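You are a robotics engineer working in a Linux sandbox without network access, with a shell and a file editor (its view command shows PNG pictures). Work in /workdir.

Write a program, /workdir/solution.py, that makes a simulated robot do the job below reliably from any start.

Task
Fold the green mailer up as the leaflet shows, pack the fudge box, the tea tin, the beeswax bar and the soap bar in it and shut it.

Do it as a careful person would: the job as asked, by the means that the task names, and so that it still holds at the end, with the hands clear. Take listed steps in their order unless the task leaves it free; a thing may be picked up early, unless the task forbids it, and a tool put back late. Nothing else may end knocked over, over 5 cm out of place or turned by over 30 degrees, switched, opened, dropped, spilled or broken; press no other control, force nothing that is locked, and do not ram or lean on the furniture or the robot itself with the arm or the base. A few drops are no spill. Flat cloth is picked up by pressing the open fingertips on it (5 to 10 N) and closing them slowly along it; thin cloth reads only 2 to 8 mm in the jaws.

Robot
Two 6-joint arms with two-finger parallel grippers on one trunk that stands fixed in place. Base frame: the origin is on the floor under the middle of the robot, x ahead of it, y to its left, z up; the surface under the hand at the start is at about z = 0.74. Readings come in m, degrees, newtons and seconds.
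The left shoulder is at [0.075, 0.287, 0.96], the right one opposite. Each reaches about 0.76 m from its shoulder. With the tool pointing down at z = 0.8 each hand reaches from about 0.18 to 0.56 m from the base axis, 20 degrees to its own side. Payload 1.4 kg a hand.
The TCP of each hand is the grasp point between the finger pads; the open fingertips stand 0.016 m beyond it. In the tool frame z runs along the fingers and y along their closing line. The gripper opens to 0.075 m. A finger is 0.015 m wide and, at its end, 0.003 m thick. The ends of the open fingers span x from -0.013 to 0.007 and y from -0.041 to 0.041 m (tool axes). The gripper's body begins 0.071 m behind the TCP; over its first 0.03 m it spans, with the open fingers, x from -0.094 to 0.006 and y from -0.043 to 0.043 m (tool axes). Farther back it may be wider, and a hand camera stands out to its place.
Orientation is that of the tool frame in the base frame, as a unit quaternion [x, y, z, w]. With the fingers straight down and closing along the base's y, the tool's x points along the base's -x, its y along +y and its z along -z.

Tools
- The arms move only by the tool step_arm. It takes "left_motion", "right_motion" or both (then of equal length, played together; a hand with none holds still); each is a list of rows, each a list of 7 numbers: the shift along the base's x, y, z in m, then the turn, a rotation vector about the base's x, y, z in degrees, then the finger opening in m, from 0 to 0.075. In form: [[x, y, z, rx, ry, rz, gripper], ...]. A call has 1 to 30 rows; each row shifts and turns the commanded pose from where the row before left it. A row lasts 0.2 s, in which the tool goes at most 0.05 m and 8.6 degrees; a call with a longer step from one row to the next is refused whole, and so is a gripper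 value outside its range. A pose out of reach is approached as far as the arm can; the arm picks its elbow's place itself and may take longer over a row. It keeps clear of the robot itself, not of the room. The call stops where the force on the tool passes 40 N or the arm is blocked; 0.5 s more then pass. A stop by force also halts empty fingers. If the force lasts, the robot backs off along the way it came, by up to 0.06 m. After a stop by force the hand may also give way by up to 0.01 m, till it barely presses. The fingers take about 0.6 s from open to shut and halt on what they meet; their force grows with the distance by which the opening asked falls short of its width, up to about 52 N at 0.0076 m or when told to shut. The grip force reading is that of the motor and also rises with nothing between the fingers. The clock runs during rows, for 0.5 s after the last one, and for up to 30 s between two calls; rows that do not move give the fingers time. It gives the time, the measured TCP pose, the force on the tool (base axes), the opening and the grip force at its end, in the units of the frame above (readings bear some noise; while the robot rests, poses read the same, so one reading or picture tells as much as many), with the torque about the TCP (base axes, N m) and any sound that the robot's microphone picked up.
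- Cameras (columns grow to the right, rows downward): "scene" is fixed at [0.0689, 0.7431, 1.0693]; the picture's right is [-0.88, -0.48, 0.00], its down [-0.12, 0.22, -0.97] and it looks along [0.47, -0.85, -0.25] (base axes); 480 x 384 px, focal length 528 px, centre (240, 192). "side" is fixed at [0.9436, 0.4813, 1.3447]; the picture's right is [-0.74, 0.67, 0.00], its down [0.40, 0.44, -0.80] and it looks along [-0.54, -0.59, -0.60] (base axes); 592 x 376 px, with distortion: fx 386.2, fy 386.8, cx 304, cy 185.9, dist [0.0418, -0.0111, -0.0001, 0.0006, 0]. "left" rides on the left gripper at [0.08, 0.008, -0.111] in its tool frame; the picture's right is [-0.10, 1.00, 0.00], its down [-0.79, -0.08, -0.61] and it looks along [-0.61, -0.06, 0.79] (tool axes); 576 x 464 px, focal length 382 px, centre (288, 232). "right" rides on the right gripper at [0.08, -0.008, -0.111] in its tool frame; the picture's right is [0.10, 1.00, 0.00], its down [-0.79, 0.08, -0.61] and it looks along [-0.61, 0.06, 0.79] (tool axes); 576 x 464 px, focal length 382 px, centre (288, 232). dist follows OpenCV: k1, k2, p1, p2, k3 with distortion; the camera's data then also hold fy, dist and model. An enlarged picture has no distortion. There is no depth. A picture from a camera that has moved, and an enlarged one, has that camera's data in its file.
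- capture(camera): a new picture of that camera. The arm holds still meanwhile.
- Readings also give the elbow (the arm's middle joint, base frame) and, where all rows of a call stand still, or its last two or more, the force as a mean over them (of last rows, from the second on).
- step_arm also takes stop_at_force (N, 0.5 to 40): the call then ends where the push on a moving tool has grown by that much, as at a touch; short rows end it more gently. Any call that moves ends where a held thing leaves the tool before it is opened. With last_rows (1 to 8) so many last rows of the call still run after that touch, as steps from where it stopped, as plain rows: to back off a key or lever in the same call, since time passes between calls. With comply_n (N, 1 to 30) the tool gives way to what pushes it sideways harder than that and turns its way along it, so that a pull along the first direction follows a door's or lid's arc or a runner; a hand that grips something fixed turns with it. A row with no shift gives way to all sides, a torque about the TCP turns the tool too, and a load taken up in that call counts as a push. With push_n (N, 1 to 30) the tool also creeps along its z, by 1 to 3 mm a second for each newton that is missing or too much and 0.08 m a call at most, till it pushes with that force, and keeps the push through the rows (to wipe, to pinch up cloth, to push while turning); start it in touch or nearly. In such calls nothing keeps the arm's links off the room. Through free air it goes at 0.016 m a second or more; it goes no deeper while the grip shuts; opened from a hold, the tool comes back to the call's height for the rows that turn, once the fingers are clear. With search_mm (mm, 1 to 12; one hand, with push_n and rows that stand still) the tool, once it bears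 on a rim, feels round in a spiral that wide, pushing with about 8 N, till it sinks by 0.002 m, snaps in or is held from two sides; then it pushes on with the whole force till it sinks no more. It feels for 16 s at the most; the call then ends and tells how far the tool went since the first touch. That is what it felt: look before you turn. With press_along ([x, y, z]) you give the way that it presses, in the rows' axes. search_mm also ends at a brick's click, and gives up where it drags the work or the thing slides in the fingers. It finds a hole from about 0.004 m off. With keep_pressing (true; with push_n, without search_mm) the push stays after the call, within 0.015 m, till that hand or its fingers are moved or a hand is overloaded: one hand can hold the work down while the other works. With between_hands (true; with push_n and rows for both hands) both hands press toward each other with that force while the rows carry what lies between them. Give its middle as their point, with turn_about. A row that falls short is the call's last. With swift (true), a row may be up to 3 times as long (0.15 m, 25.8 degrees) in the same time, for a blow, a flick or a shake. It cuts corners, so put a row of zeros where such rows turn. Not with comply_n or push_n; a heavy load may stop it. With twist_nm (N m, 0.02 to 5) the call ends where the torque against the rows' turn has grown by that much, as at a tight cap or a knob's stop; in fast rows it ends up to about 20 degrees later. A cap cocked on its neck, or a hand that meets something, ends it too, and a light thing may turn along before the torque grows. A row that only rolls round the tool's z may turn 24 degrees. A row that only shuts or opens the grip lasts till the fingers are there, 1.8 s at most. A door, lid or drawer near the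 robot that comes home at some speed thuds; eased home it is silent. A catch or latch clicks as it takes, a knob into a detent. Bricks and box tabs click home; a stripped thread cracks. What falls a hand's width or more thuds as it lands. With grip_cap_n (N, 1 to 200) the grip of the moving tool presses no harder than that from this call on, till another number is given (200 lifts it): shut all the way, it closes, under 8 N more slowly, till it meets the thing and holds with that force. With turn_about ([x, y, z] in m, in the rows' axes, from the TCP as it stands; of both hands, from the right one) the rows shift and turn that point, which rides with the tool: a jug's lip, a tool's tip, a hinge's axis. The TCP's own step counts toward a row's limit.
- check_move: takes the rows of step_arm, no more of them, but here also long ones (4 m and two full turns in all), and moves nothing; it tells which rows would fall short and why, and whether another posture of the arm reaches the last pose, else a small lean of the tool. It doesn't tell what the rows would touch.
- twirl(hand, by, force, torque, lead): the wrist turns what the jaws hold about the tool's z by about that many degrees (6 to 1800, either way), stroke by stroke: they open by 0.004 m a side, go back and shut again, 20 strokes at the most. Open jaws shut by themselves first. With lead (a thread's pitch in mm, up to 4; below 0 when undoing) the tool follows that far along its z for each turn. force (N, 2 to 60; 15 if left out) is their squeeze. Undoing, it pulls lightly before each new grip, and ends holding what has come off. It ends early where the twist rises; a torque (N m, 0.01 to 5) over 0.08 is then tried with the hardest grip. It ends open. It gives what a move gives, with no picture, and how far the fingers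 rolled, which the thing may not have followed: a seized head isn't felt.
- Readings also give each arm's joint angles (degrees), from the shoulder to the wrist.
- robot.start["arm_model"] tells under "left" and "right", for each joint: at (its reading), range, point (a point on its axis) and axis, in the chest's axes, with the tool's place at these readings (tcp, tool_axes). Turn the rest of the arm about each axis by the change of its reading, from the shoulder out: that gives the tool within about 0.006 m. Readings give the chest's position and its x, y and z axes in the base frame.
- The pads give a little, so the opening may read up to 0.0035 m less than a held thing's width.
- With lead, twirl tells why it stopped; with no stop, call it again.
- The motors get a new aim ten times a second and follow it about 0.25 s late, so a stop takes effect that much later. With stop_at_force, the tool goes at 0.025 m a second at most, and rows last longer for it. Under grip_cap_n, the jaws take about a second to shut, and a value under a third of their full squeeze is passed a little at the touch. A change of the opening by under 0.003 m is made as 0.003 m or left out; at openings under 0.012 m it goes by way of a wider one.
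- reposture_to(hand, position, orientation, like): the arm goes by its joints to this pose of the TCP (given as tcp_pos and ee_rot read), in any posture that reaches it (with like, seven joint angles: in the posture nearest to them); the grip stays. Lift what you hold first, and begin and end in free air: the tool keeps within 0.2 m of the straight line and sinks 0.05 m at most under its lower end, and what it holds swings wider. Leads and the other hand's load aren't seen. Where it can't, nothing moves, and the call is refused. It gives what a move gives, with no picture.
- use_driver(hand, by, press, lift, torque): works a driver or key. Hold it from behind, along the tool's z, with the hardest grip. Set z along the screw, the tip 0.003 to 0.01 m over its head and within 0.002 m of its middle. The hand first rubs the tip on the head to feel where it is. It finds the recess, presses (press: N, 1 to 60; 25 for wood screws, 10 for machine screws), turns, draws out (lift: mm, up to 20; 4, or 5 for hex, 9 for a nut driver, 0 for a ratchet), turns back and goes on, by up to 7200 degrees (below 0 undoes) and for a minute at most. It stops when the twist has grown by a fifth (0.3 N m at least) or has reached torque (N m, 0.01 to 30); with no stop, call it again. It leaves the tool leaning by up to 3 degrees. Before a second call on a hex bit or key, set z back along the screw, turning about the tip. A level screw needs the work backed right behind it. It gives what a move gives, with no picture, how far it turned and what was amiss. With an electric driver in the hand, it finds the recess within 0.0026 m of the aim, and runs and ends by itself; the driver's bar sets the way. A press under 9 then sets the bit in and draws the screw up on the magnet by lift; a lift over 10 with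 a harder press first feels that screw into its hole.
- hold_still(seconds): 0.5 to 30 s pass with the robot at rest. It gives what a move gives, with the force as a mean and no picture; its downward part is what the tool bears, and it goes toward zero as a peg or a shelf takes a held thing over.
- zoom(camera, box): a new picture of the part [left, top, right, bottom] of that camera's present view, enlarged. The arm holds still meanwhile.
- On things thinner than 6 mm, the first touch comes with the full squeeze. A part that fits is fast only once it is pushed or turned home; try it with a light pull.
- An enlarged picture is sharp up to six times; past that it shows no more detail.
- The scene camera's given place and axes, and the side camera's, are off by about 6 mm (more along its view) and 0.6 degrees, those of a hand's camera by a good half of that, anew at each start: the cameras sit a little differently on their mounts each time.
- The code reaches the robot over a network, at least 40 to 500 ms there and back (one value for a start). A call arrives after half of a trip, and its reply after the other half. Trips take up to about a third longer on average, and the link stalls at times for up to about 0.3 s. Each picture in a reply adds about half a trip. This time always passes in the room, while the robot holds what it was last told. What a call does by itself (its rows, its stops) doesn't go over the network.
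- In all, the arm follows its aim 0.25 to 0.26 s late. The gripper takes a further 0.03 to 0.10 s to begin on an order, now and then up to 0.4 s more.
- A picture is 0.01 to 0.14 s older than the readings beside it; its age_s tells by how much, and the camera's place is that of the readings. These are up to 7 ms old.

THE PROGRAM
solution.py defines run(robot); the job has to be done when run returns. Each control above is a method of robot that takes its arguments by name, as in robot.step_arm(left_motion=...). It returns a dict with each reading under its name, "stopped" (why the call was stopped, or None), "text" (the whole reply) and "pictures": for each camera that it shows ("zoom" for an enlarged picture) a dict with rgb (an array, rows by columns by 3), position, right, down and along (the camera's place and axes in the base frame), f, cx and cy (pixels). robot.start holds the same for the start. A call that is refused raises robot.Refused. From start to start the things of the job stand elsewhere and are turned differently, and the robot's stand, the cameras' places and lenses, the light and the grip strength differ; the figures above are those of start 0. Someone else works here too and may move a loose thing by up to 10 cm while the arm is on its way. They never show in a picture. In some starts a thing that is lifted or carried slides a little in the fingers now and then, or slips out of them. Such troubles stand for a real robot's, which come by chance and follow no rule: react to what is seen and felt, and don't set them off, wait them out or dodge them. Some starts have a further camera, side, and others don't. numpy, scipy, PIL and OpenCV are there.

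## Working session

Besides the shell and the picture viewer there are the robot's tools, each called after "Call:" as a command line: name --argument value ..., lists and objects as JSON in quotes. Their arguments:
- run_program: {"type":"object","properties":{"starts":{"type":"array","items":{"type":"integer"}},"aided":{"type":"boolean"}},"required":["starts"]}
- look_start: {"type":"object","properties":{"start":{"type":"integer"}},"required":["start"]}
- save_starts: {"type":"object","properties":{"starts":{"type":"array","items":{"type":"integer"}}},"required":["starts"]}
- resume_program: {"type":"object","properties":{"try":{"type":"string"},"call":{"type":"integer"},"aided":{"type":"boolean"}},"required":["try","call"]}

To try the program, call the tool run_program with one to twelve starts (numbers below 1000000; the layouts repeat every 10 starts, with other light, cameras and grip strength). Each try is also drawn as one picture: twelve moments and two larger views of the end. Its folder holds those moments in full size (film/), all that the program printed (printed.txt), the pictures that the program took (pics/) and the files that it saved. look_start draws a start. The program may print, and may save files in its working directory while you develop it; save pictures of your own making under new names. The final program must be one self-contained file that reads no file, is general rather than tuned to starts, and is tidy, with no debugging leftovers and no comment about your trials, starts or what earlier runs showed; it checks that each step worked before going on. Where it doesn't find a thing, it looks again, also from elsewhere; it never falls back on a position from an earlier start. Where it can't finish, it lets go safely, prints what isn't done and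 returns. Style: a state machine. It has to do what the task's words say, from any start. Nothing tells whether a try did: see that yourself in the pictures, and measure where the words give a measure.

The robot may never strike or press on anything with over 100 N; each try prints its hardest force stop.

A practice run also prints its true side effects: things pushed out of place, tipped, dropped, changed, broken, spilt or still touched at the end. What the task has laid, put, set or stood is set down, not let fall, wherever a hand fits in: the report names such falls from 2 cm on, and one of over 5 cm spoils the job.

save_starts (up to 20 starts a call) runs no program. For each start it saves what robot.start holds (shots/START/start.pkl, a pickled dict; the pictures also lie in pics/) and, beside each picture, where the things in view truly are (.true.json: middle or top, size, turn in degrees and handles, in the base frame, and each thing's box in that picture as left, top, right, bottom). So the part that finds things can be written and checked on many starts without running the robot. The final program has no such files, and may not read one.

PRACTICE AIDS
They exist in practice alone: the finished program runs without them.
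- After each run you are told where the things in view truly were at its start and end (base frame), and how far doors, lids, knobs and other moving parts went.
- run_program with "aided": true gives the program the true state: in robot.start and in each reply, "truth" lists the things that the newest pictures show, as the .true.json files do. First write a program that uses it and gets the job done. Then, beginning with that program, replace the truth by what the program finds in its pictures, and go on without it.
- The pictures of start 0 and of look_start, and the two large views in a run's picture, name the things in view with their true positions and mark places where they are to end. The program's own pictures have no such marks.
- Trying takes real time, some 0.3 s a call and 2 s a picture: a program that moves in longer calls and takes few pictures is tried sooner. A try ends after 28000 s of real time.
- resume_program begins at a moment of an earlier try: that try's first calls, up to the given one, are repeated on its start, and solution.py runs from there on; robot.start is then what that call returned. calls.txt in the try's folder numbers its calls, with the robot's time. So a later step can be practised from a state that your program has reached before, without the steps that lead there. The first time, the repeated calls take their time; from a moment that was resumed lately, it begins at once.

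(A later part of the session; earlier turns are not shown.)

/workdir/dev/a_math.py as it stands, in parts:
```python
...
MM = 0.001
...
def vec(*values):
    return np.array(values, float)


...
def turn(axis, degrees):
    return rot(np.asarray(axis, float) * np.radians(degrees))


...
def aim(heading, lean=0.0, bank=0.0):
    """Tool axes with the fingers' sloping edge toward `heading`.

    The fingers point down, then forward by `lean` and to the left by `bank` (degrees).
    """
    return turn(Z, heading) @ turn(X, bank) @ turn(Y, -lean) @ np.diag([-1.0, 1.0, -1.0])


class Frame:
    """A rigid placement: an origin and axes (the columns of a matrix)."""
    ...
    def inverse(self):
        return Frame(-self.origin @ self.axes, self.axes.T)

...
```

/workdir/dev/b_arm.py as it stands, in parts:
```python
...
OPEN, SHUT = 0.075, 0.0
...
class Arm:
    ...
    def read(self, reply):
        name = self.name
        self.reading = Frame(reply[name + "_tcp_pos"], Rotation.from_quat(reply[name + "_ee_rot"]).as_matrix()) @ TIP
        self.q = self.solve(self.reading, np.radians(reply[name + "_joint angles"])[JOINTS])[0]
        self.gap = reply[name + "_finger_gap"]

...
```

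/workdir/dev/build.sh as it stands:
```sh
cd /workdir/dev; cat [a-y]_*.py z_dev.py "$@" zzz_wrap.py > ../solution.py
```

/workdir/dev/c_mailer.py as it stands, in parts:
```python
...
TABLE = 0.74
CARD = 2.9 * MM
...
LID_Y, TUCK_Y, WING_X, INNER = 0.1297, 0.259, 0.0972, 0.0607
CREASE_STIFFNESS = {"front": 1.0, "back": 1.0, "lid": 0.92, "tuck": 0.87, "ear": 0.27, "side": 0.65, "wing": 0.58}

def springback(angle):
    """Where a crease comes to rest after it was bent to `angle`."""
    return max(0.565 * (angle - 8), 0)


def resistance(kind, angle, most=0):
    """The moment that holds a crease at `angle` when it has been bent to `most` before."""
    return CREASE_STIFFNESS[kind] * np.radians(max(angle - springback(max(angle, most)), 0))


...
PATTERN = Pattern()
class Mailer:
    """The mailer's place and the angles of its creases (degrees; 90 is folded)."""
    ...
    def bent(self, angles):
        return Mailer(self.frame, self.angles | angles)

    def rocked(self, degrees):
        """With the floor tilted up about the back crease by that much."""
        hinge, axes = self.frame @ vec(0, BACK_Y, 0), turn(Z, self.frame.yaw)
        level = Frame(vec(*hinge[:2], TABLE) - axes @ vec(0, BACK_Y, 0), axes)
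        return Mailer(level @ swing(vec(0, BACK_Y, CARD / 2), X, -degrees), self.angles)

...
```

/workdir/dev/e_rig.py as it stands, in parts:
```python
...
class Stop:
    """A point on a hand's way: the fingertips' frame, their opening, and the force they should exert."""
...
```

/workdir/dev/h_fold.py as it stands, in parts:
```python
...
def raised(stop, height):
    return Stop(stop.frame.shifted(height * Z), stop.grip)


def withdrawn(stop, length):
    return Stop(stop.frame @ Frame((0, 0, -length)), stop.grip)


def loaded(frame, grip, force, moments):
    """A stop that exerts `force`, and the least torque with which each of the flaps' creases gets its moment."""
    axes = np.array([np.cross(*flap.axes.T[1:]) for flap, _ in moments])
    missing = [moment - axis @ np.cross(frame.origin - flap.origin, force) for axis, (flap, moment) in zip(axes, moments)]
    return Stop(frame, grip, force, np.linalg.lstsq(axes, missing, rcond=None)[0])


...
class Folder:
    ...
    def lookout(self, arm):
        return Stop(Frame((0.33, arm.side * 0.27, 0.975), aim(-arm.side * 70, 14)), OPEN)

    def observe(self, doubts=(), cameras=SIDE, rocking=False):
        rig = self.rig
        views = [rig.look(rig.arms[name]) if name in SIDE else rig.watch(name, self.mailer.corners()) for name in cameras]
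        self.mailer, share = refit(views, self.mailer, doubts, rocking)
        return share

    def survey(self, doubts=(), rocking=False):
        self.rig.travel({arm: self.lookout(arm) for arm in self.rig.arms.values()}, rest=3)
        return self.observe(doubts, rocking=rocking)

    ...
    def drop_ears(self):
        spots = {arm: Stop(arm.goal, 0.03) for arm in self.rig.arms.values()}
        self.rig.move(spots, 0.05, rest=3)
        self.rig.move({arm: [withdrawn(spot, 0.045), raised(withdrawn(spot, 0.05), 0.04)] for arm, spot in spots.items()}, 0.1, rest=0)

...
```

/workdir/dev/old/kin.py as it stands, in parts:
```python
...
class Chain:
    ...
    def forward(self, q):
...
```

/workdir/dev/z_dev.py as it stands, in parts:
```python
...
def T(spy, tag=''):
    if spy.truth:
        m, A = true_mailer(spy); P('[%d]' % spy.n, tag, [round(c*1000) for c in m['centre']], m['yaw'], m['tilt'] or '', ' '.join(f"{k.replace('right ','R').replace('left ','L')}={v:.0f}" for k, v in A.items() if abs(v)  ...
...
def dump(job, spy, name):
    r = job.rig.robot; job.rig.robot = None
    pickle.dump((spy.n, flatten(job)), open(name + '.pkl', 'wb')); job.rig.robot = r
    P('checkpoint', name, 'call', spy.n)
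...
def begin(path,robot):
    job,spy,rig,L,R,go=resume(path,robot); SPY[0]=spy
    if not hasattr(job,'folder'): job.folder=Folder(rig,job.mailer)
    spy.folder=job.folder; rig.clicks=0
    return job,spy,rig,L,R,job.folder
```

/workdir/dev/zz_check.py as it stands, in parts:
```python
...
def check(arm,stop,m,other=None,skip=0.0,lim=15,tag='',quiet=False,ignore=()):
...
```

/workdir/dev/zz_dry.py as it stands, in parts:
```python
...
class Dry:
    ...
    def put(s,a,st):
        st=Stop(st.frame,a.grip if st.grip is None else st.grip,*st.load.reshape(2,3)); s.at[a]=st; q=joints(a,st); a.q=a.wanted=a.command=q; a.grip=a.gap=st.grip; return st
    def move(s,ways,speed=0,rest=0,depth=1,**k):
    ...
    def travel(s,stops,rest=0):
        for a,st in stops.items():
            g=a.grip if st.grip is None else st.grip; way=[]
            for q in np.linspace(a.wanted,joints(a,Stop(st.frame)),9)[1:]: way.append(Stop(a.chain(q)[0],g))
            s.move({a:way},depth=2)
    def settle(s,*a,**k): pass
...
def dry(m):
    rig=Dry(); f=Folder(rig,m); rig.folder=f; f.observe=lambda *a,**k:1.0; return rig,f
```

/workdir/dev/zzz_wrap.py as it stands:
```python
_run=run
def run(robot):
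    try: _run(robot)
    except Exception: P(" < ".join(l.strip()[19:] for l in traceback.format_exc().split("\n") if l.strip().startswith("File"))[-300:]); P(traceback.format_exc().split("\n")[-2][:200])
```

Call:
resume_program --try "076_start0" --call 399 --aided true

```text
start 0: the program ran to its end; ended at 845 s after 17 calls; force stops 0; side effects: none; picture: runs/077_start0/film.png
truly, at the start (base frame, m): green mailer middle [0.453, 0.0, 0.741], turned -147.0 degrees; fudge box middle [0.4, 0.282, 0.749], turned -10.0 degrees; green mailer inside top [0.455, -0.003, 0.743], turned -147.0 degrees; tea tin middle [0.587, 0.245, 0.749], turned 179.0 degrees; beeswax bar middle [0.386, -0.454, 0.748], turned -100.0 degrees; soap bar middle [0.293, -0.324, 0.749], turned 179.0 degrees; green mailer right back ear middle [0.393, -0.154, 0.741], turned to 0.0 degrees (shut 90.0, open 0.0); green mailer right lid wing middle [0.459, -0.23, 0.741], turned to 0.0 degrees (shut 90.0, open 0.0); green mailer right inner wall middle [0.278, -0.114, 0.741], turned to 0.0 degrees (shut 90.0, open 0.0); green mailer right wall top middle [0.306, -0.095, 0.741], turned to 0.0 degrees (shut 90.0, open 0.0); green mailer right front ear middle [0.287, 0.007, 0.741], turned to -0.0 degrees (shut 90.0, open 0.0); green mailer right outer wall middle [0.335, -0.076, 0.741], turned to 0.0 degrees (shut 90.0, open 0.0); green mailer front wall middle [0.399, 0.082, 0.741], turned to 0.0 degrees (shut 90.0, open 0.0); green mailer back wall middle [0.506, -0.082, 0.741], turned to -0.0 degrees (shut 90.0, open 0.0); green mailer lid middle [0.559, -0.162, 0.741], turned to 0.0 degrees (shut 90.0, open 0.0); green mailer tuck flap middle [0.61, -0.24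, 0.741], turned to -0.0 degrees (shut 90.0, open 0.0)
truly, at the end (base frame, m): green mailer middle [0.396, -0.01, 0.741], turned -91.0 degrees; fudge box middle [0.387, 0.053, 0.752], turned -4.0 degrees; green mailer inside top [0.4, -0.01, 0.743], turned -91.0 degrees; tea tin middle [0.386, -0.002, 0.752], turned 179.0 degrees; beeswax bar middle [0.432, -0.064, 0.751], turned 89.0 degrees; soap bar middle [0.377, -0.064, 0.752], turned 177.0 degrees; green mailer right lid wing middle [0.472, -0.131, 0.87], turned to -0.8 degrees (shut 90.0, open 0.0); green mailer left lid wing middle [0.475, 0.11, 0.87], turned to 0.7 degrees (shut 90.0, open 0.0); green mailer right wall top middle [0.394, -0.115, 0.805], turned to 80.6 degrees (shut 90.0, open 0.0); green mailer left wall top middle [0.397, 0.096, 0.805], turned to 80.6 degrees (shut 90.0, open 0.0); green mailer right outer wall middle [0.394, -0.118, 0.773], turned to 89.6 degrees (shut 90.0, open 0.0); green mailer right inner wall middle [0.394, -0.111, 0.775], turned to 98.7 degrees (shut 90.0, open 0.0); green mailer left front ear middle [0.36, 0.096, 0.772], turned to 89.6 degrees (shut 90.0, open 0.0); green mailer left outer wall middle [0.397, 0.099, 0.773], turned to 89.6 degrees (shut 90.0, open 0.0); green mailer left inner wall middle [0.397, 0.092, 0.775], turned to 98.7 degrees (shut 90.0, open 0.0); green mailer tuck flap middle [0.466, -0.011, 0.952], turned to 54.6 degrees (shut 90.0, open 0.0)
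truly, parts that move: green mailer right back ear turns from 90 (shut) to 0 (open) degrees: 0 at the start, 0 to 89.6 on the way, 89.6 at the end; green mailer right lid wing turns from 90 (shut) to 0 (open) degrees: 0 at the start, -0.8 to 0 on the way, -0.8 at the end; green mailer right inner wall turns from 90 (shut) to 0 (open) degrees: 0 at the start, 0 to 98.7 on the way, 98.7 at the end; green mailer right wall top turns from 90 (shut) to 0 (open) degrees: 0 at the start, 0 to 80.6 on the way, 80.6 at the end; green mailer right front ear turns from 90 (shut) to 0 (open) degrees: -0 at the start, -0 to -0 on the way, -0 at the end; green mailer right outer wall turns from 90 (shut) to 0 (open) degrees: 0 at the start, 0 to 89.6 on the way, 89.6 at the end; green mailer front wall turns from 90 (shut) to 0 (open) degrees: 0 at the start, 0 to 89.3 on the way, 89.3 at the end; green mailer back wall turns from 90 (shut) to 0 (open) degrees: -0 at the start, -0 to 91.1 on the way, 91.1 at the end
```

```bash
cd /workdir; ./log | sed 's/\(back\|front\) ear/\1E/g; s/ [RL]\(frontE\|backE\|outer\|inner\|top\)=[0-9]*//g; s/  */ /g' | cut -c1-260
```

```text
/workdir/runs/077_start0
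[400] travel lr [395, -11, 741] -92.0 
[401] l at [-102.5 70.1 253.5] miss [-3.7 -1. -2.5] r0 g39.7 ; r at [ 99.9 72.1 256.6] miss [1. 1. 0.5] r1 g39.7 [395, -11, 741] -92.0 
[404] l at [-63.2 71.6 231. ] miss [-1.2 1. 0.8] r0 g39.7 ; r at [ 61.7 71.5 236. ] miss [-0.3 0.9 5.8] r1 g39.7 [395, -11, 741] -92.0 back=89
[405] l at [-62.9 73. 230.5] miss [-0.9 2.4 0.3] r1 g2.1 ; r at [ 62. 69.7 236.1] miss [-0. -0.9 5.8] r1 g2.1 [396, -11, 741] -91.0 tuck=2
[406] l at [-62.7 75.3 231.6] miss [-0.7 -2.8 3.4] r1 g2.1 P [ 1.4 1.1 -8.8] ; r at [ 61.3 71.7 236.6] miss [-0.7 -6.5 8.4] r1 g2.1 P [ -2.5 1.8 -10.5] [397, -11, 742] -92.0 tuck=16 lid=-3
[407] l at [-63.4 86.4 223.8] miss [-1.4 3.3 4.8] r2 g2.1 P [ 0.4 -0.6 -9.4] ; r at [ 61. 82.5 228.4] miss [-1. -0.8 9.3] r2 g2.1 P [ -2. 1.4 -11.3] [397, -11, 750] -92.0 8 tuck=47 lid=-3
[408] l at [-63.6 87.7 215.2] miss [-1.6 3.5 5.8] r1 g2.1 P [ 0.6 -0. -10.4] ; r at [ 61.2 84.2 219. ] miss [-0.8 -0.1 9.5] r2 g2.1 P [ -2.9 3.1 -12.5] [398, -11, 753] -92.0 10 tuck=67 lid=-4
[409] l at [-63.7 90.2 206.2] miss [-1.7 6.2 5.2] r2 g2.1 P [ -2.4 -2.9 -10.2] ; r at [ 61.4 86.8 209.6] miss [-0.6 2.7 8.5] r2 g2.1 P [ 0.1 -0.1 -12. ] [397, -11, 748] -92.0 6 tuck=86 lid=-14
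[410] l at [-64.1 88.6 192.8] miss [-2.1 5.5 0.9] r1 g2.1 P [ -2.9 -3.5 -11.3] ; r at [ 62.7 86.5 195.1] miss [0.7 3.3 3.1] r1 g2.1 P [ 1.7 -1.8 -11.9] [396, -11, 741] -92.0 tuck=106 lid=-29 back=91
[411] l at [-66.5 61.7 217.9] miss [-4.5 1.1 -1. ] r1 g2.1 P [ 1.5 0.3 -0.5] ; r at [ 62.3 60.5 220.7] miss [ 0.3 -0.1 1.8] r1 g2.1 P [-1.5 1.1 -1.3] [396, -9, 742] -91.0 tuck=56 lid=-12
[412] l at [-64.2 59.4 220.8] miss [-2.2 -1.2 1.9] r0 g30.0 ; r at [ 60.9 62.9 225. ] miss [-1.1 2.3 6.1] r1 g30.0 [396, -10, 741] -91.0 tuck=55 lid=-12
[413] l at [-101.6 40.3 284. ] miss [ 1.4 -0.4 4.5] r1 g30.0 ; r at [101.6 40.9 286.5] miss [-1.3 0.2 7. ] r1 g30.0 [396, -10, 741] -91.0 tuck=55 lid=-12
[414] travel lr [396, -10, 741] -91.0 
see [398.6 -3.8 741.2] -90.5 tilt 0.2 sh 0.45 front=86 back=90 lid=-9(90)(90)(81)(99)(90)(90)(81)(99) 0.9s
checkpoint t1 call 416
```

```bash
cd /workdir/dev; cat > j_lid.py <<'E'


# ---------------------------------------------------------------- the lid

class Closer(Folder):
    def tuck_pinch(self, arm, tuck, lid, grip, down=0.0, most=0):
        mailer = self.mailer.rocked(0).bent({"lid": lid, "tuck": tuck})
        flap, moment = mailer.flap("tuck"), resistance("tuck", tuck, most) / 2 * (down > 0)
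        frame = flap @ Frame((-arm.side * 0.062, 0.036, 0), turn(X, -90) @ aim(90 - 90 * arm.side, 55))
        stop = loaded(frame, grip, mailer.frame.axes @ vec(0, max(moment - 0.1, 0) / 0.13, -down), [(flap, moment)])
        stop.mailer = mailer
        return stop

    def start_tuck(self):
        """Pinch the tuck flap and bend it forward, pressing down the lid so that the box stays put."""
        rig, arms, lid = self.rig, self.rig.arms.values(), self.mailer.angles["lid"]
        ready = {arm: self.tuck_pinch(arm, 0, lid, 0.04) for arm in arms}
        rig.travel({arm: withdrawn(spot, 0.06) for arm, spot in ready.items()})
        rig.move({arm: withdrawn(spot, 0.045) for arm, spot in ready.items()}, 0.15, rest=2)
        rig.settle(*arms, within=0.003)
        rig.move(ready, 0.08)
        rig.move({arm: Stop(spot.frame, SHUT) for arm, spot in ready.items()}, rest=4)
        for way in ([(8, 4), (20, 7)], [(35, 8), (50, 9)], [(70, 10)], [(85, 11)], [(102, 12)]):
            rig.move({arm: [self.tuck_pinch(arm, tuck, -3, SHUT, down) for tuck, down in way] for arm in arms}, 0.08, rest=2)
        rig.move({arm: [self.tuck_pinch(arm, tuck, -1, SHUT, down, 102) for tuck, down in ((80, 8), (65, 4), (54, 0.1))] for arm in arms}, 0.08, rest=2)
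        self.mailer = self.mailer.bent({"lid": 0, "tuck": 54})
        self.drop_ears()

    def straddling(self, name, angle, along, reach, bank, heading, lean, off=0.0, clear=0.0, force=0.0, down=0.0):
        """One fingertip on a lid flap's outer face, the other behind the lid."""
        mailer = self.mailer.rocked(0).bent({name: angle})
        flap, flush = mailer.flap(name), mailer.flap(name, 0)
        axes, push = flush.axes @ turn(X, -90 - bank), force * flap.axes[:, 2]
        tip = flap @ vec(along * MM, reach * MM, -CARD / 2 - off * MM)
        gap = max((flush.inverse() @ tip)[2] + CARD / 2 + clear * MM, 0) / np.cos(np.radians(bank))
        frame = Frame(tip - gap / 2 * (flush.axes @ turn(X, -bank))[:, 2] * 1, axes @ aim(heading, lean))
        stop = Stop(frame, gap, push - down * Z, np.cross(tip - frame.origin, push))
        stop.mailer = mailer
        return stop
E
cat > /tmp/c2.py <<'E'
exec(open('/workdir/dev/zz_dry.py').read()); exec(open('/workdir/dev/j_lid.py').read())
BOX={n:90 for n in PATTERN.names[1:] if n not in('lid','tuck') and 'wing' not in n}
M=Mailer(Frame((.39,0,TABLE),turn(Z,-90)),BOX); f=Closer(None,M)
np.set_printoptions(precision=2,suppress=True)
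s=f.straddling('tuck',100,0,42,30,180,25); print(M.frame.inverse()@s.frame.origin*1000,s.grip); print(M.frame.axes.T@s.frame.axes)
print(M.frame.axes.T@M.flap('right wing').axes, M.frame.axes.T@M.flap('left wing').axes,M.frame.axes.T@M.flap('tuck').axes)
E
cat lib.py; python3 /tmp/c2.py
```

```text
import glob,pickle,json
for f in sorted(glob.glob('/workdir/dev/[a-w]_*.py')): exec(open(f).read())
np.set_printoptions(precision=1,suppress=True,linewidth=200)
[  0.    46.42 175.95] 0.04972569545413564
[[ 0.91 -0.   -0.42]
 [-0.21 -0.87 -0.45]
 [-0.37  0.5  -0.78]]
[[ 0.  1.  0.]
 [ 0.  0. -1.]
 [ 1.  0.  0.]] [[ 0. -1.  0.]
 [ 0.  0. -1.]
 [ 1.  0.  0.]] [[ 1.  0.  0.]
 [ 0.  0. -1.]
 [ 0.  1.  0.]]
```

```bash
cat > /tmp/c2.py <<'E'
exec(open('/workdir/dev/zz_dry.py').read())
BOX={n:90 for n in PATTERN.names[1:] if n not in('lid','tuck') and 'wing' not in n}
def show(tag,stops,others=None):
    row=[]
    for i,s in enumerate(stops):
        r=check(R,s,s.mailer,others[i] if others else None,quiet=True,skip=.012,lim=10)
        row.append(f"{r[0]:.0f}/{min(r[1:4]):.0f}"+''.join(f"({a}{b[-4:]},{c[:3]})" for a,b,c in r[4][:2] if not (c=='finger' and b[-4:] in ('lid',tag[0][-4:]) and a>0)))
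    print(*tag,*row)
for bx in (.38,.40):
  M=Mailer(Frame((bx,0,TABLE),turn(Z,-90)),BOX); f=Closer(None,M)
  for al,lean in ((0,15),(0,30),(30,15),(30,30),(40,45)):
    show(('tuck',bx,al,lean),[f.straddling('tuck',a,al,r,b,180,lean) for a,r,b in ((55,42,50),(55,42,35),(80,42,42),(80,42,30),(105,42,35),(105,42,25),(130,44,20),(150,46,10),(170,46,3))])
  f.mailer=M.bent({'tuck':88})
  for al,hd,lean in ((75,180,10),(75,180,25),(75,180,40),(62,0,-10),(62,0,-25)):
    T_=((0,42,45),(0,42,30),(40,42,42),(40,42,30),(80,42,40),(80,42,30),(105,42,25),(130,44,15),(150,46,8),(170,46,3))
    show(('wing',bx,al,hd,lean),[f.straddling('right wing',a,al,r,b,hd,lean) for a,r,b in T_],[f.straddling('left wing',a,al,r,b,hd,lean) for a,r,b in T_])
E
python3 /tmp/c2.py
```

```text
tuck 0.38 0 15 -74/99 -68/99 -72/99 -20/99 -68/99 -15/99 -62/99 -35/99 -7/99
tuck 0.38 0 30 -24/99 -15/99 -17/99 -10/99 -12/99 -5/99 -13/99 7/99 17/99
tuck 0.38 30 15 -35/99 -25/99 -27/99 -18/99 -20/99 -13/99 -8/99 -12/99 4/99
tuck 0.38 30 30 -25/99 -15/99 -17/99 -10/99 -11/99 -4/99 -9/99 13/99 23/99
tuck 0.38 40 45 -14/99 -6/99 -8/99 -1/99 -4/99 7/99 17/99 31/99 38/99(0lid,fin)
wing 0.38 75 180 10 -30/58 -18/58 -25/58 -16/58 -20/58 -13/58 -7/57 10/49 8/58 -1/58
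wing 0.38 75 180 25 -25/84 -14/84(0wing,fin) -20/84 -10/84 -16/84 -6/84 1/84 24/84 23/84 13/84
wing 0.38 75 180 40 -17/114 -4/114(-1wing,fin) -12/114 -1/114 -7/114 4/114 14/114 33/113 23/102 15/97(0lid,fin)
wing 0.38 62 0 -10 -38/40 -20/40(0wing,fin) -32/40 -19/40 -27/40 -15/40 -10/40 -0/40 8/40 11/40(0tuck,fin)
wing 0.38 62 0 -25 -30/77(0wing,fin) -12/77(-1wing,fin) -23/77 -10/77 -17/77 -6/77 -1/77 23/77(0tuck,fin) 24/77(-1tuck,fin) 25/77(-1tuck,fin)(0lid,fin)
tuck 0.4 0 15 -66/99 -62/99 -63/99 -63/99 -60/99 -59/99 -59/99 -58/99 -29/99
tuck 0.4 0 30 -57/99 -59/99 -56/99 -58/99 -58/99 -57/99 -56/99 -5/99 8/99
tuck 0.4 30 15 -38/99 -27/99 -30/99 -21/99 -23/99 -16/99 -11/99 -42/99 -8/99
tuck 0.4 30 30 -27/99 -18/99 -20/99 -12/99 -14/99 -7/99 -41/99 3/99 15/99
tuck 0.4 40 45 -16/99 -9/99 -11/99 -4/99 -5/99 -6/99 6/99 23/99 31/99(0lid,fin)
wing 0.4 75 180 10 -34/58 -22/58 -29/58 -17/58 -24/58 -14/58 -11/40 3/48 8/58 -0/58
wing 0.4 75 180 25 -27/84 -15/84(0wing,fin) -22/84 -13/84 -17/84 -10/84 -2/84 24/84 23/84 14/84
wing 0.4 75 180 40 -19/114 -9/114(-1wing,fin) -14/114 -4/114 -11/114 -1/114 9/114 29/113 24/102 16/97(0lid,fin)
wing 0.4 62 0 -10 -39/40 -24/40(0wing,fin) -33/40 -19/40 -26/40 -16/40 -10/40 -1/40 8/40 11/40(0tuck,fin)
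wing 0.4 62 0 -25 -32/77(0wing,fin) -15/77(-1wing,fin) -24/77 -12/77 -18/77 -8/77 -1/77 22/77(0tuck,fin) 24/77(-1tuck,fin) 25/77(-1tuck,fin)(0lid,fin)
```

```bash
cat > /tmp/c2.py <<'E'
exec(open('/workdir/dev/zz_dry.py').read())
BOX={n:90 for n in PATTERN.names[1:] if n not in('lid','tuck') and 'wing' not in n}
def show(tag,stops,others=None):
    row=[]
    for i,s in enumerate(stops):
        r=check(R,s,s.mailer,others[i] if others else None,quiet=True,skip=.012,lim=14)
        row.append(f"{r[0]:.0f}/{min(r[1:4]):.0f}"+''.join(f"({a}{b[-4:]},{c[:3]})" for a,b,c in r[4][:3] if not (c=='finger' and b[-4:] in ('lid',tag[0][-4:]))))
    print(*tag,*row)
for bx in (.40,):
  M=Mailer(Frame((bx,0,TABLE),turn(Z,-90)),BOX|{'lid':5}); f=Closer(None,M)
  for al,lean in ((30,45),(30,55),(45,45),(45,55),(45,65)):
    show(('tuck',bx,al,lean),[f.straddling('tuck',a,al,r,b,180,lean) for a,r,b in ((55,42,20),(55,42,30),(80,42,20),(80,42,30),(105,42,20),(105,42,30),(130,44,20),(150,46,10),(170,46,3))])
  f.mailer=M.bent({'tuck':88})
  for al,hd,lean in ((75,180,25),(75,180,35),(75,180,45),(65,180,45)):
    T_=((0,42,15),(0,42,22),(40,42,15),(40,42,22),(80,42,15),(80,42,22),(105,42,22),(130,44,15),(150,46,8),(170,46,3))
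    show(('wing',bx,al,hd,lean),[f.straddling('right wing',a,al,r,b,hd,lean) for a,r,b in T_],[f.straddling('left wing',a,al,r,b,hd,lean) for a,r,b in T_])
E
python3 /tmp/c2.py
```

```text
tuck 0.4 30 45 9/99 -11/99 15/99 -3/99 18/99 0/99 19/99 32/99(14wing,rai) 40/99(12wing,rai)
tuck 0.4 30 55 23/99 9/99 27/99 14/99 30/99 17/99(12wing,cam) 30/99(0lid,rai)(5wing,rai) 36/99(0lid,rai)(1wing,rai) 39/99(0tuck,rai)(2wing,rai)
tuck 0.4 45 45 11/99 -1/99 16/99 -2/99 19/99 2/99 20/99 34/99(9wing,fin) 41/99(4wing,fin)
tuck 0.4 45 55 24/99 10/99 28/99 15/99 30/99(12wing,fin) 17/99(14wing,fin) 31/99(8wing,rai) 35/99(3wing,rai) 38/99(1wing,rai)
tuck 0.4 45 65 23/99 21/99 23/99 21/99(10wing,fin) 23/99(6wing,fin) 21/99(5wing,rai) 23/99(1wing,rai) 26/99(-1wing,rai) 28/97(1wing,rai)
wing 0.4 75 180 25 8/82 -3/83 15/81 -0/82 24/80 8/82 11/82 25/81 24/80 14/80
wing 0.4 75 180 35 18/102 5/103 23/101 11/102 30/100 17/101 20/101 34/100 25/99 15/98
wing 0.4 75 180 45 24/122 13/124 28/121 18/123 33/121 23/122 25/122 34/112(14tuck,fin) 23/101(7tuck,fin) 15/96(4tuck,fin)
wing 0.4 65 180 45 25/113 15/114 30/111 20/113 35/111 25/112 27/112 34/111 23/101(10tuck,rai) 15/96(8tuck,rai)
```

```bash
cd /workdir/dev; python3 - <<'E'
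s=open('j_lid.py').read()
s=s.replace("[:, 2] * 1,","[:, 2],")
s+='''
    def finish_tuck(self):
        """Push the tuck flap down with one finger, then squeeze it flat on the lid, so that it springs back to square."""
        rig, arm, now = self.rig, self.rig.right, self.mailer.angles["tuck"]
        self.mailer = self.mailer.bent({"lid": 3})

        def at(angle, reach, bank, off=0.0, clear=0.0, force=0.0, down=0.0):
            return self.straddling("tuck", angle, 20, reach, bank, 180, 45, off, clear, force, down)

        rig.travel({arm: raised(at(now, 40, 15, 15, 8), 0.02)})
        rig.move({arm: at(now, 40, 15, 12, 8)}, 0.1, rest=2)
        rig.settle(arm, within=0.003)
        for way in ([at(now, 42, 15, 0, 8, 1), at(70, 42, 18, 0, 8, 5)], [at(85, 42, 20, 0, 6, 10)], [at(100, 42, 20, 0, 3, 15)],
                    [at(115, 42, 20, 0, 0, 0, 14)], [at(130, 44, 18, 0, -2, 0, 9)], [at(150, 45, 10, 0, -3, 0, 4)]):
            rig.move({arm: way}, 0.06, rest=2)
        flat = at(176, 45, 0).frame
        rig.move({arm: Stop(flat, SHUT, -2 * Z)}, 0.06, rest=4)
        rig.move({arm: [at(150, 45, 10), at(125, 44, 18, 0, 2), at(100, 42, 20, 0, 6), at(92, 42, 20, 8, 8)]}, 0.08)
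        rig.move({arm: raised(at(92, 42, 20, 12, 8), 0.04)}, 0.12, rest=0)
        self.mailer = self.mailer.bent({"lid": 0, "tuck": 94})

    def fold_wings(self, most=166):
        """Roll both wings over at once, and squeeze them toward the lid so that they spring back to square."""
        rig, arms = self.rig, self.rig.arms.values()

        def at(*poses):
            return {arm: [self.straddling(arm.name + " wing", angle, 72, reach, bank, 180, 35, *rest)
                          for angle, reach, bank, *rest in poses] for arm in arms}

        rig.travel({arm: withdrawn(way[0], 0.05) for arm, way in at((0, 42, 15, 12)).items()})
        rig.move(at((0, 42, 15, 10)), 0.1, rest=2)
        rig.settle(*arms, within=0.003)
        for poses in ([(0, 42, 15, 1), (25, 42, 16, 1, 6, 1.2)], [(50, 42, 18, 2, 6, 2)], [(75, 42, 20, 2, 5, 2.7)], [(100, 42, 20, 2, 3, 3)],
                      [(120, 43, 18, 1, 0, 2)], [(140, 45, 12, 0, 0, 1)], [(most, 46, 3, 0, -1)]):
            rig.move(at(*poses), 0.06, rest=2)
        rig.move(at((140, 45, 12, 0, 2), (115, 43, 18, 2, 4), (90, 42, 20, 4, 6), (80, 42, 20, 12, 8)), 0.08)
        rig.move({arm: withdrawn(way[0], 0.04) for arm, way in at((80, 42, 20, 12, 8)).items()}, 0.12, rest=0)
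        self.mailer = self.mailer.bent({arm.name + " wing": springback(most) for arm in arms})
'''
open('j_lid.py','w').write(s)
E
cat > e7.py <<'E'
def run(robot):
    job,spy,rig,L,R,f=begin('076*/packed',robot); f.__class__=Closer
    f.start_tuck(); rig.travel({L:f.lookout(L)}); dump(job,spy,'t1'); f.finish_tuck(); rig.travel({R:f.lookout(R)}); dump(job,spy,'t2'); f.fold_wings(); f.survey(); f.observe((),('scene',)); dump(job,spy,'w')
E
cat > ../lg2 <<'E'
#!/bin/sh
/workdir/log | sed 's/\(back\|front\) ear/\1E/g; s/ [RL]\(frontE\|backE\|outer\|inner\|top\)=[0-9]*\(([0-9]*)\)\?//g; s/ r[012] / /g; s/  */ /g' | cut -c1-${1:-230}
E
chmod +x ../lg2; sh build.sh e7.py
```

```text
(no output)
```

Call:
resume_program --try "076_start0" --call 399 --aided true

```text
start 0: the program ran to its end; ended at 907 s after 44 calls; force stops 0; side effects: none; picture: runs/078_start0/film.png
truly, at the start (base frame, m): green mailer middle [0.453, 0.0, 0.741], turned -147.0 degrees; fudge box middle [0.4, 0.282, 0.749], turned -10.0 degrees; green mailer inside top [0.455, -0.003, 0.743], turned -147.0 degrees; tea tin middle [0.587, 0.245, 0.749], turned 179.0 degrees; beeswax bar middle [0.386, -0.454, 0.748], turned -100.0 degrees; soap bar middle [0.293, -0.324, 0.749], turned 179.0 degrees; green mailer right back ear middle [0.393, -0.154, 0.741], turned to 0.0 degrees (shut 90.0, open 0.0); green mailer right lid wing middle [0.459, -0.23, 0.741], turned to 0.0 degrees (shut 90.0, open 0.0); green mailer right inner wall middle [0.278, -0.114, 0.741], turned to 0.0 degrees (shut 90.0, open 0.0); green mailer right wall top middle [0.306, -0.095, 0.741], turned to 0.0 degrees (shut 90.0, open 0.0); green mailer right front ear middle [0.287, 0.007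, 0.741], turned to -0.0 degrees (shut 90.0, open 0.0); green mailer right outer wall middle [0.335, -0.076, 0.741], turned to 0.0 degrees (shut 90.0, open 0.0); green mailer front wall middle [0.399, 0.082, 0.741], turned to 0.0 degrees (shut 90.0, open 0.0); green mailer back wall middle [0.506, -0.082, 0.741], turned to -0.0 degrees (shut 90.0, open 0.0); green mailer lid middle [0.559, -0.162, 0.741], turned to 0.0 degrees (shut 90.0, open 0.0); green mailer tuck flap middle [0.61, -0.24, 0.741], turned to -0.0 degrees (shut 90.0, open 0.0)
truly, at the end (base frame, m): green mailer middle [0.361, -0.004, 0.741], turned -91.0 degrees; fudge box middle [0.353, 0.056, 0.752], turned -2.0 degrees; green mailer inside top [0.365, -0.004, 0.743], turned -91.0 degrees; tea tin middle [0.353, 0.002, 0.752], turned 180.0 degrees; beeswax bar middle [0.4, -0.059, 0.751], turned 89.0 degrees; soap bar middle [0.345, -0.058, 0.752], turned 179.0 degrees; green mailer right lid wing middle [0.418, -0.126, 0.871], turned to 1.4 degrees (shut 90.0, open 0.0); green mailer left lid wing middle [0.423, 0.115, 0.871], turned to 1.4 degrees (shut 90.0, open 0.0); green mailer right wall top middle [0.359, -0.11, 0.805], turned to 80.7 degrees (shut 90.0, open 0.0); green mailer left wall top middle [0.363, 0.101, 0.805], turned to 80.7 degrees (shut 90.0, open 0.0); green mailer right outer wall middle [0.359, -0.113, 0.773], turned to 89.6 degrees (shut 90.0, open 0.0); green mailer left outer wall middle [0.363, 0.104, 0.773], turned to 89.6 degrees (shut 90.0, open 0.0); green mailer left front ear middle [0.326, 0.101, 0.772], turned to 89.6 degrees (shut 90.0, open 0.0); green mailer right inner wall middle [0.359, -0.106, 0.775], turned to 98.5 degrees (shut 90.0, open 0.0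); green mailer left inner wall middle [0.363, 0.097, 0.775], turned to 98.5 degrees (shut 90.0, open 0.0); green mailer tuck flap middle [0.389, -0.005, 0.928], turned to 98.3 degrees (shut 90.0, open 0.0)
truly, parts that move: green mailer right back ear turns from 90 (shut) to 0 (open) degrees: 0 at the start, 0 to 89.6 on the way, 89.6 at the end; green mailer right lid wing turns from 90 (shut) to 0 (open) degrees: 0 at the start, -0.8 to 3.3 on the way, 1.4 at the end; green mailer right inner wall turns from 90 (shut) to 0 (open) degrees: 0 at the start, 0 to 98.7 on the way, 98.5 at the end; green mailer right wall top turns from 90 (shut) to 0 (open) degrees: 0 at the start, 0 to 80.7 on the way, 80.7 at the end; green mailer right front ear turns from 90 (shut) to 0 (open) degrees: -0 at the start, -0 to -0 on the way, -0 at the end; green mailer right outer wall turns from 90 (shut) to 0 (open) degrees: 0 at the start, 0 to 89.6 on the way, 89.6 at the end; green mailer front wall turns from 90 (shut) to 0 (open) degrees: 0 at the start, 0 to 89.5 on the way, 89.5 at the end; green mailer back wall turns from 90 (shut) to 0 (open) degrees: -0 at the start, -0 to 91.2 on the way, 91.2 at the end
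```

```bash
cd /workdir; ./lg2 | sed 's/l at.*; r at/r at/'
```

```text
/workdir/runs/078_start0
[400] travel lr [395, -11, 741] -92.0 
[401] r at [102.1 72.8 256. ] miss [ 3.2 1.7 -0. ] g39.7 [395, -11, 741] -92.0 
[404] r at [ 60.8 71.4 234.4] miss [-1.2 0.8 4.2] g39.7 [395, -11, 741] -92.0 
[405] r at [ 60.4 69.9 232. ] miss [-1.6 -0.7 1.8] g2.1 [394, -12, 741] -91.0 tuck=2 lid=-2 back=89
[406] r at [ 59.7 59.4 232.7] miss [-2.3 -7.4 4.2] g2.1 P [-1.2 1.4 -8.4] [395, -12, 742] -91.0 tuck=15
[407] r at [ 60.4 50.4 224.9] miss [-1.7 -0.4 6. ] g2.1 P [ -1.5 2.6 -10.4] [394, -11, 742] -91.0 1 tuck=50 lid=-2
[408] r at [ 61.2 46.8 214.4] miss [-0.8 3.1 5.8] g2.1 P [ 2.1 -0.6 -9.7] [394, -11, 742] -91.0 tuck=73 lid=-4
[409] r at [ 60.5 44. 204.8] miss [-1.5 2.9 5.2] g2.1 P [ 1.8 -0.8 -11.3] [394, -11, 742] -92.0 tuck=89 lid=-6
[410] r at [ 62.4 50.3 198. ] miss [0.5 8.8 8.1] r4 g4.0 P [ 3.3 -4.6 -11.8] [394, -11, 742] -92.0 tuck=101 lid=-8
[411] r at [ 63.6 44.1 216.2] miss [ 1.6 0.4 -0.1] g2.1 P [-2.2 1.4 -0.8] [394, -12, 742] -92.0 tuck=56 lid=-2
[412] r at [ 62.2 45.1 218.8] miss [0.2 1.4 2.5] g30.0 [394, -12, 741] -92.0 tuck=53
[413] r at [101.6 20.8 281.2] miss [-1.3 -0.4 7.2] g30.0 [394, -12, 741] -92.0 tuck=53
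[414] travel l [394, -12, 741] -92.0 tuck=53 back=89
checkpoint t1 call 414
[415] travel r [394, -12, 741] -92.0 tuck=53 back=89
[416] r at [ 19.3 55.4 224.1] miss [-0.7 0.8 0.3] g35.9 [394, -12, 741] -92.0 tuck=53 back=89
[417] r at [ 20.3 41.8 198.4] miss [ 0.3 -6.3 -3.1] g51.0 P [-0.5 -0.3 -3.7] [394, -12, 741] -92.0 tuck=72 lid=9 back=91
[418] r at [ 22.9 38.8 185.3] miss [ 2.9 -7.4 -4.4] g51.4 P [-0.8 0.5 -8.7] [394, -12, 741] -92.0 tuck=94 lid=14 back=91
[419] r at [ 33.5 55.1 144.4] miss [ 13.5 9.8 -34.9] r7 g48.5 P [-0.2 0.4 -5. ] [395, -12, 742] -92.0 tuck=144 back=89 front=89
[420] r at [ 33.1 50.4 144. ] miss [ 13.1 5. -25.7] r6 g42.8 P [-1.7 -1.5 -7.1] [401, -10, 742] -95.0 tuck=142 lid=2 back=89 front=89
[421] r at [ 32.8 49.3 143. ] miss [ 12.8 2.6 -17.9] r6 g35.7 P [-2.8 -0.9 -4.6] [400, -10, 742] -95.0 tuck=149 lid=3 back=90 front=89
[422] r at [ 31.6 45. 139.4] miss [ 11.6 -6.8 -14.1] r4 g22.7 P [-1.9 0.7 -1.8] [397, -11, 741] -95.0 tuck=162 lid=7 back=91 front=89
[423] r at [ 28.8 48.9 141.2] miss [ 8.8 -14.3 -8.2] r5 g9.9 P [-3. 1.9 -2.4] [392, -8, 741] -94.0 tuck=172 lid=3 back=90 front=90
[424] r at [ 17.7 46.7 196.7] miss [-2.3 0. 4.6] g55.4 [397, -5, 741] -92.0 tuck=99 back=90
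[425] r at [ 18.1 45.9 238.5] miss [-1.9 -0.6 2.4] g55.4 [397, -5, 741] -92.0 tuck=99 back=90
[426] travel r [397, -5, 741] -92.0 
checkpoint t2 call 426
[428] travel lr [397, -5, 741] -92.0 
[429] r at [141.7 79.8 135.8] miss [ 2.5 -0.5 -0.7] g0.0 [397, -5, 741] -92.0 
[430] r at [132.7 61.6 136.8] miss [-0.3 -3.3 0.1] g23.9 P [-0.1 -0.8 0.1] [388, -5, 741] -92.0 Lwing=2 Rwing=3
[431] r at [117.6 54.3 137.4] miss [-3.1 -3.3 0.6] g39.3 P [-0.1 -1. 0.4] [373, -5, 741] -91.0 Lwing=2 Rwing=2 lid=7
[432] r at [ 98.8 50.5 141.8] miss [-4.2 -1.7 4.9] g48.7 P [-0.4 -1. 0.2] [364, -4, 741] -92.0 Rwing=2 lid=6 tuck=98
[433] r at [ 76.4 50.2 139.7] miss [-8.5 0.1 2.8] g48.7 P [ 0.7 -0.4 0.3] [363, -5, 741] -92.0 lid=5 tuck=98
[434] r at [ 69. 54. 139.6] miss [-2.4 3.7 2.7] g42.0 P [-0.8 0.4 -0.4] [363, -5, 741] -92.0 lid=3 tuck=98 back=91
[435] r at [ 58.6 56.8 137.6] miss [-1.7 2.2 0.8] g31.9 P [ 0. -0.1 0.2] [363, -5, 741] -92.0 lid=3 tuck=98 back=91
[436] r at [ 50.6 62.8 137.8] miss [-1.9 -0. 1.1] g12.8 [363, -5, 741] -92.0 lid=3 tuck=98 back=91
[437] r at [107.8 54.7 139.3] miss [-1.1 0.7 2.4] g52.5 [361, -4, 741] -91.0 lid=3 tuck=98
[438] r at [138.6 67.9 160.7] miss [-1.1 2.2 1.1] g52.5 [361, -4, 741] -91.0 lid=3 tuck=98
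[440] travel lr [361, -4, 741] -91.0 
see [362.1 1.2 741. ] -91.3 tilt 0.1 sh 0.44 front=88 back=83 lid=15 tuck=96(98) Lwing=80(1) Rwing=90(1) 0.2s
see [361.8 5. 741.2] -91.0 tilt 0.3 sh 0.54 front=88 back=88 lid=9 tuck=99(98) Lwing=81(1) Rwing=90(1) 0.1s
checkpoint w call 443
```

```bash
cat > /tmp/c2.py <<'E'
exec(open('/workdir/dev/zz_dry.py').read())
BOX={n:90 for n in PATTERN.names[1:] if n not in('lid','tuck') and 'wing' not in n}
def show(tag,stops,others=None):
    row=[]
    for i,s in enumerate(stops):
        r=check(R,s,s.mailer,others[i] if others else None,quiet=True,skip=.012,lim=14)
        row.append(f"{r[0]:.0f}/{min(r[1:4]):.0f}"+''.join(f"({a}{b[-4:]},{c[:3]})" for a,b,c in r[4][:3] if not (c=='finger' and b[-4:] in (tag[0][-4:],))))
    print(*tag,*row)
for bx in (.38,.40):
  M=Mailer(Frame((bx,0,TABLE),turn(Z,-90)),BOX|{'lid':0,'tuck':98})
  def wp(arm,a,al,hd,lean,g=SHUT):
    m=M.bent({arm.name+' wing':a}); s=Stop(m.flap(arm.name+' wing')@Frame((al*MM,.032,0),turn(X,-90)@aim(hd,lean)),g); s.mailer=m; return s
  for al,hd,lean in ((72,180,20),(72,180,30),(72,180,40),(72,180,50),(72,180,60),(65,0,-20),(65,0,-35)):
    T_=((0,.04),(30,0),(60,0),(80,0),(95,0),(105,0),(115,0))
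    show(('wing',bx,al,hd,lean),[wp(R,a,al,hd,lean,g) for a,g in T_],[wp(L,a,al,hd,lean,g) for a,g in T_])
E
python3 /tmp/c2.py
```

```text
wing 0.38 72 180 20 18/72 -17/72 -47/72 -32/-59(7nner,fin)(7uter,rai) -17/-57(6 top,fin)(7ront,rai) -7/-57(7ront,rai)(10uter,rai) 7/-61(7ront,rai)
wing 0.38 72 180 30 28/91 -15/91 -46/91 -30/-59 -15/-58 -5/-58 11/-58(9tuck,rai)
wing 0.38 72 180 40 27/111 -14/111 -45/110 -29/-59 -13/-59 -3/-58(12tuck,fin) 12/-58(2tuck,rai)
wing 0.38 72 180 50 24/132 -14/132 -45/118 -29/-59 -13/-59(7tuck,fin) -3/-59(3tuck,fin) 11/-58(-1tuck,fin)
wing 0.38 72 180 60 21/153 -14/153 -46/133 -29/-59(6tuck,fin) -14/-59(-1tuck,fin) -3/-59(-1tuck,fin) 9/-58(0tuck,fin)
wing 0.38 65 0 -20 18/67 31/67 18/67 22/67(10tuck,fin) 31/37(1tuck,fin) 29/-46(-1tuck,fin) 21/-57(-1tuck,fin)
wing 0.38 65 0 -35 34/106 43/106 32/87 35/70(2tuck,fin) 43/28(-1tuck,fin) 42/-39(-1tuck,fin) 37/-58(-1tuck,fin)
wing 0.4 72 180 20 18/72 -17/72 -47/72 -34/-59(7nner,fin)(7uter,rai) -19/-57(6 top,fin)(7ront,rai) -10/-57(7ront,rai)(10uter,rai) 1/-60(7ront,rai)
wing 0.4 72 180 30 28/91 -15/91 -46/91 -32/-59 -17/-58 -7/-57 6/-58(9tuck,rai)
wing 0.4 72 180 40 27/111 -14/111 -45/111 -31/-59 -16/-58 -5/-58(12tuck,fin) 8/-58(2tuck,rai)
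wing 0.4 72 180 50 24/132 -13/132 -45/132 -31/-59 -15/-59(7tuck,fin) -5/-58(3tuck,fin) 8/-58(-1tuck,fin)
wing 0.4 72 180 60 21/153 -14/153 -45/151 -31/-59(6tuck,fin) -16/-59(-1tuck,fin) -5/-59(-1tuck,fin) 6/-58(0tuck,fin)
wing 0.4 65 0 -20 18/67 36/67 22/67 26/67(10tuck,fin) 34/43(1tuck,fin) 31/-39(-1tuck,fin) 23/-57(-1tuck,fin)
wing 0.4 65 0 -35 34/106 48/106 36/106 39/81(2tuck,fin) 47/33(-1tuck,fin) 44/-33(-1tuck,fin) 37/-58(-1tuck,fin)
```

```bash
cd /workdir/dev; python3 - <<'E'
s=open('j_lid.py').read()
s=s.replace("""        for way in ([at(now, 42, 15, 0, 8, 1), at(70, 42, 18, 0, 8, 5)], [at(85, 42, 20, 0, 6, 10)], [at(100, 42, 20, 0, 3, 15)],
                    [at(115, 42, 20, 0, 0, 0, 14)], [at(130, 44, 18, 0, -2, 0, 9)], [at(150, 45, 10, 0, -3, 0, 4)]):""",
"""        for way in ([at(now, 42, 15, 0, 8, 1), at(70, 42, 18, 0, 8, 3)], [at(85, 42, 20, 0, 6, 6)], [at(100, 42, 20, 0, 3, 8)],
                    [at(115, 42, 20, 0, 0, 0, 7)], [at(130, 44, 18, 0, 0, 0, 5)], [at(150, 45, 10, 0, 0, 0, 3)]):""")
i=s.index("    def fold_wings")
s=s[:i]+'''    def start_wings(self, most=92):
        """Pinch both wings and turn them forward."""
        rig, arms = self.rig, self.rig.arms.values()

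        def pinch(arm, angle, grip=SHUT, before=0):
            mailer = self.mailer.rocked(0).bent({arm.name + " wing": angle})
            flap = mailer.flap(arm.name + " wing")
            frame = flap @ Frame((0.06, 0.033, 0), turn(X, -90) @ aim(0, -22))
            stop = Stop(frame, grip) if grip else loaded(frame, grip, -1.5 * Z, [(flap, resistance("wing", angle, before))])
            stop.mailer = mailer
            return stop

        ready, rest = {arm: pinch(arm, self.mailer.angles[arm.name + " wing"], 0.04) for arm in arms}, springback(most)
        rig.travel({arm: withdrawn(spot, 0.06) for arm, spot in ready.items()})
        rig.move({arm: withdrawn(spot, 0.04) for arm, spot in ready.items()}, 0.15, rest=2)
        rig.settle(*arms, within=0.003)
        rig.move(ready, 0.08)
        rig.move({arm: Stop(spot.frame, SHUT) for arm, spot in ready.items()}, rest=4)
        for angles in ((10, 30), (45, 60), (76, most)):
            rig.move({arm: [pinch(arm, angle) for angle in angles] for arm in arms}, 0.1, rest=2)
        rig.move({arm: [pinch(arm, angle, before=most) for angle in (76, 60, rest)] for arm in arms}, 0.1, rest=2)
        self.mailer = self.mailer.bent({arm.name + " wing": rest for arm in arms})
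        rig.move({arm: pinch(arm, rest, 0.03) for arm in arms}, 0.05, rest=3)
        rig.move({arm: withdrawn(pinch(arm, rest, 0.03), 0.07) for arm in arms}, 0.12, rest=0)

    def finish_wings(self, most=166):
        """Push both wings inward at once, and squeeze them toward the lid so that they spring back to square."""
        rig, arms = self.rig, self.rig.arms.values()

        def at(*poses):
            return {arm: [self.straddling(arm.name + " wing", angle, 72, reach, bank, 180, 35, *rest)
                          for angle, reach, bank, *rest in poses] for arm in arms}

        now = min(self.mailer.angles[arm.name + " wing"] for arm in arms)
        rig.travel({arm: withdrawn(way[0], 0.07) for arm, way in at((now, 40, 15, 12, 8)).items()})
        rig.move(at((now, 40, 15, 10, 8)), 0.1, rest=2)
        rig.settle(*arms, within=0.003)
        for poses in ([(now, 42, 15, 1, 8), (65, 42, 18, 2, 6, 1)], [(82, 42, 20, 2, 5, 2)], [(100, 42, 20, 2, 3, 3)],
                      [(120, 43, 18, 1, 0, 2)], [(140, 45, 12, 0, 0, 1)], [(most, 46, 3, 0, -1)]):
            rig.move(at(*poses), 0.06, rest=2)
        rig.move(at((140, 45, 12, 0, 2), (115, 43, 18, 2, 4), (90, 42, 20, 4, 6), (80, 42, 20, 12, 8)), 0.08)
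        rig.move({arm: withdrawn(way[0], 0.04) for arm, way in at((80, 42, 20, 12, 8)).items()}, 0.12, rest=0)
        self.mailer = self.mailer.bent({arm.name + " wing": springback(most) for arm in arms})
'''
open('j_lid.py','w').write(s)
s=open('c_mailer.py').read()
s=s.replace('"lid": 0.92, "tuck": 0.87','"lid": 0.6, "tuck": 0.65').replace('"wing": 0.58','"wing": 0.25')
open('c_mailer.py','w').write(s)
E
cat > /tmp/c2.py <<'E'
exec(open('/workdir/dev/zz_dry.py').read())
BOX={n:90 for n in PATTERN.names[1:] if n not in('lid','tuck') and 'wing' not in n}
rig,f=dry(Mailer(Frame((.395,0,TABLE),turn(Z,-90)),BOX|{'tuck':98})); f.__class__=Closer
f.start_wings(); f.finish_wings()
E
python3 /tmp/c2.py | sed 's/\[[0-9]*\][-0-9]*:\(left\|right\) wing\/finger//g' | grep -v ' l ' | awk 'NF>2' | cut -c1-260
```

```text
start_wings:74 r slack 14@7
start_wings:80 r  ,2:tuck/finger
finish_wings:95 r slack 1@7
finish_wings:96 r slack 8@0
finish_wings:100 r slack 14@1  
finish_wings:100 r slack 13@0 [0]7:lid/finger,8:right wing/finger
finish_wings:100 r slack 15@0 [0]5:lid/finger,7:right wing/finger
finish_wings:100 r [0]2:lid/finger,5:right wing/finger
finish_wings:100 r [0]1:lid/finger,3:right wing/finger
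finish_wings:100 r [0]-1:lid/finger,1:right wing/finger
finish_wings:101 r slack 11@3 [0]3:lid/finger,3:right wing/finger [1]6:lid/finger,7:right wing/finger [2]8:lid/finger
finish_wings:102 r slack -0@0
```

```bash
cd /workdir/dev; python3 - <<'E'
s=open('j_lid.py').read()
s=s.replace("""        rig.travel({arm: withdrawn(way[0], 0.07) for arm, way in at((now, 40, 15, 12, 8)).items()})
        rig.move(at((now, 40, 15, 10, 8)), 0.1, rest=2)""","""        rig.travel(at((now, 75, 8, 30, 8)) and {arm: way[0] for arm, way in at((now, 75, 8, 30, 8)).items()})
        rig.move(at((now, 40, 13, 10, 8)), 0.1, rest=2)""").replace("at((now, 75, 8, 30, 8)) and ","")
s=s.replace("""(90, 42, 20, 4, 6), (80, 42, 20, 12, 8)), 0.08)
        rig.move({arm: withdrawn(way[0], 0.04) for arm, way in at((80, 42, 20, 12, 8)).items()}, 0.12, rest=0)""","""(90, 42, 18, 4, 6), (85, 42, 14, 14, 8)), 0.08)
        rig.move(at((85, 42, 8, 55, 8)), 0.12, rest=0)""")
open('j_lid.py','w').write(s)
E
python3 /tmp/c2.py | sed 's/\[[0-9]*\][-0-9]*:\(left\|right\) wing\/finger//g' | grep -v ' l ' | awk 'NF>2' | cut -c1-60
cat > e7.py <<'E'
def run(robot):
    job,spy,rig,L,R,f=begin('078*/t2',robot); f.__class__=Closer; f.survey()
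    f.start_wings(); dump(job,spy,'w1'); f.finish_wings(); f.survey(); f.observe((),('scene',)); dump(job,spy,'w')
E
sh build.sh e7.py
```

```text
start_wings:74 r slack 14@7
start_wings:80 r  ,2:tuck/finger
finish_wings:100 r slack 14@1  
finish_wings:100 r slack 13@0 [0]7:lid/finger,8:right wing/f
finish_wings:100 r slack 15@0 [0]5:lid/finger,7:right wing/f
finish_wings:100 r [0]2:lid/finger,5:right wing/finger
finish_wings:100 r [0]1:lid/finger,3:right wing/finger
finish_wings:100 r [0]-1:lid/finger,1:right wing/finger
finish_wings:101 r [0]3:lid/finger,3:right wing/finger [1]6:
```

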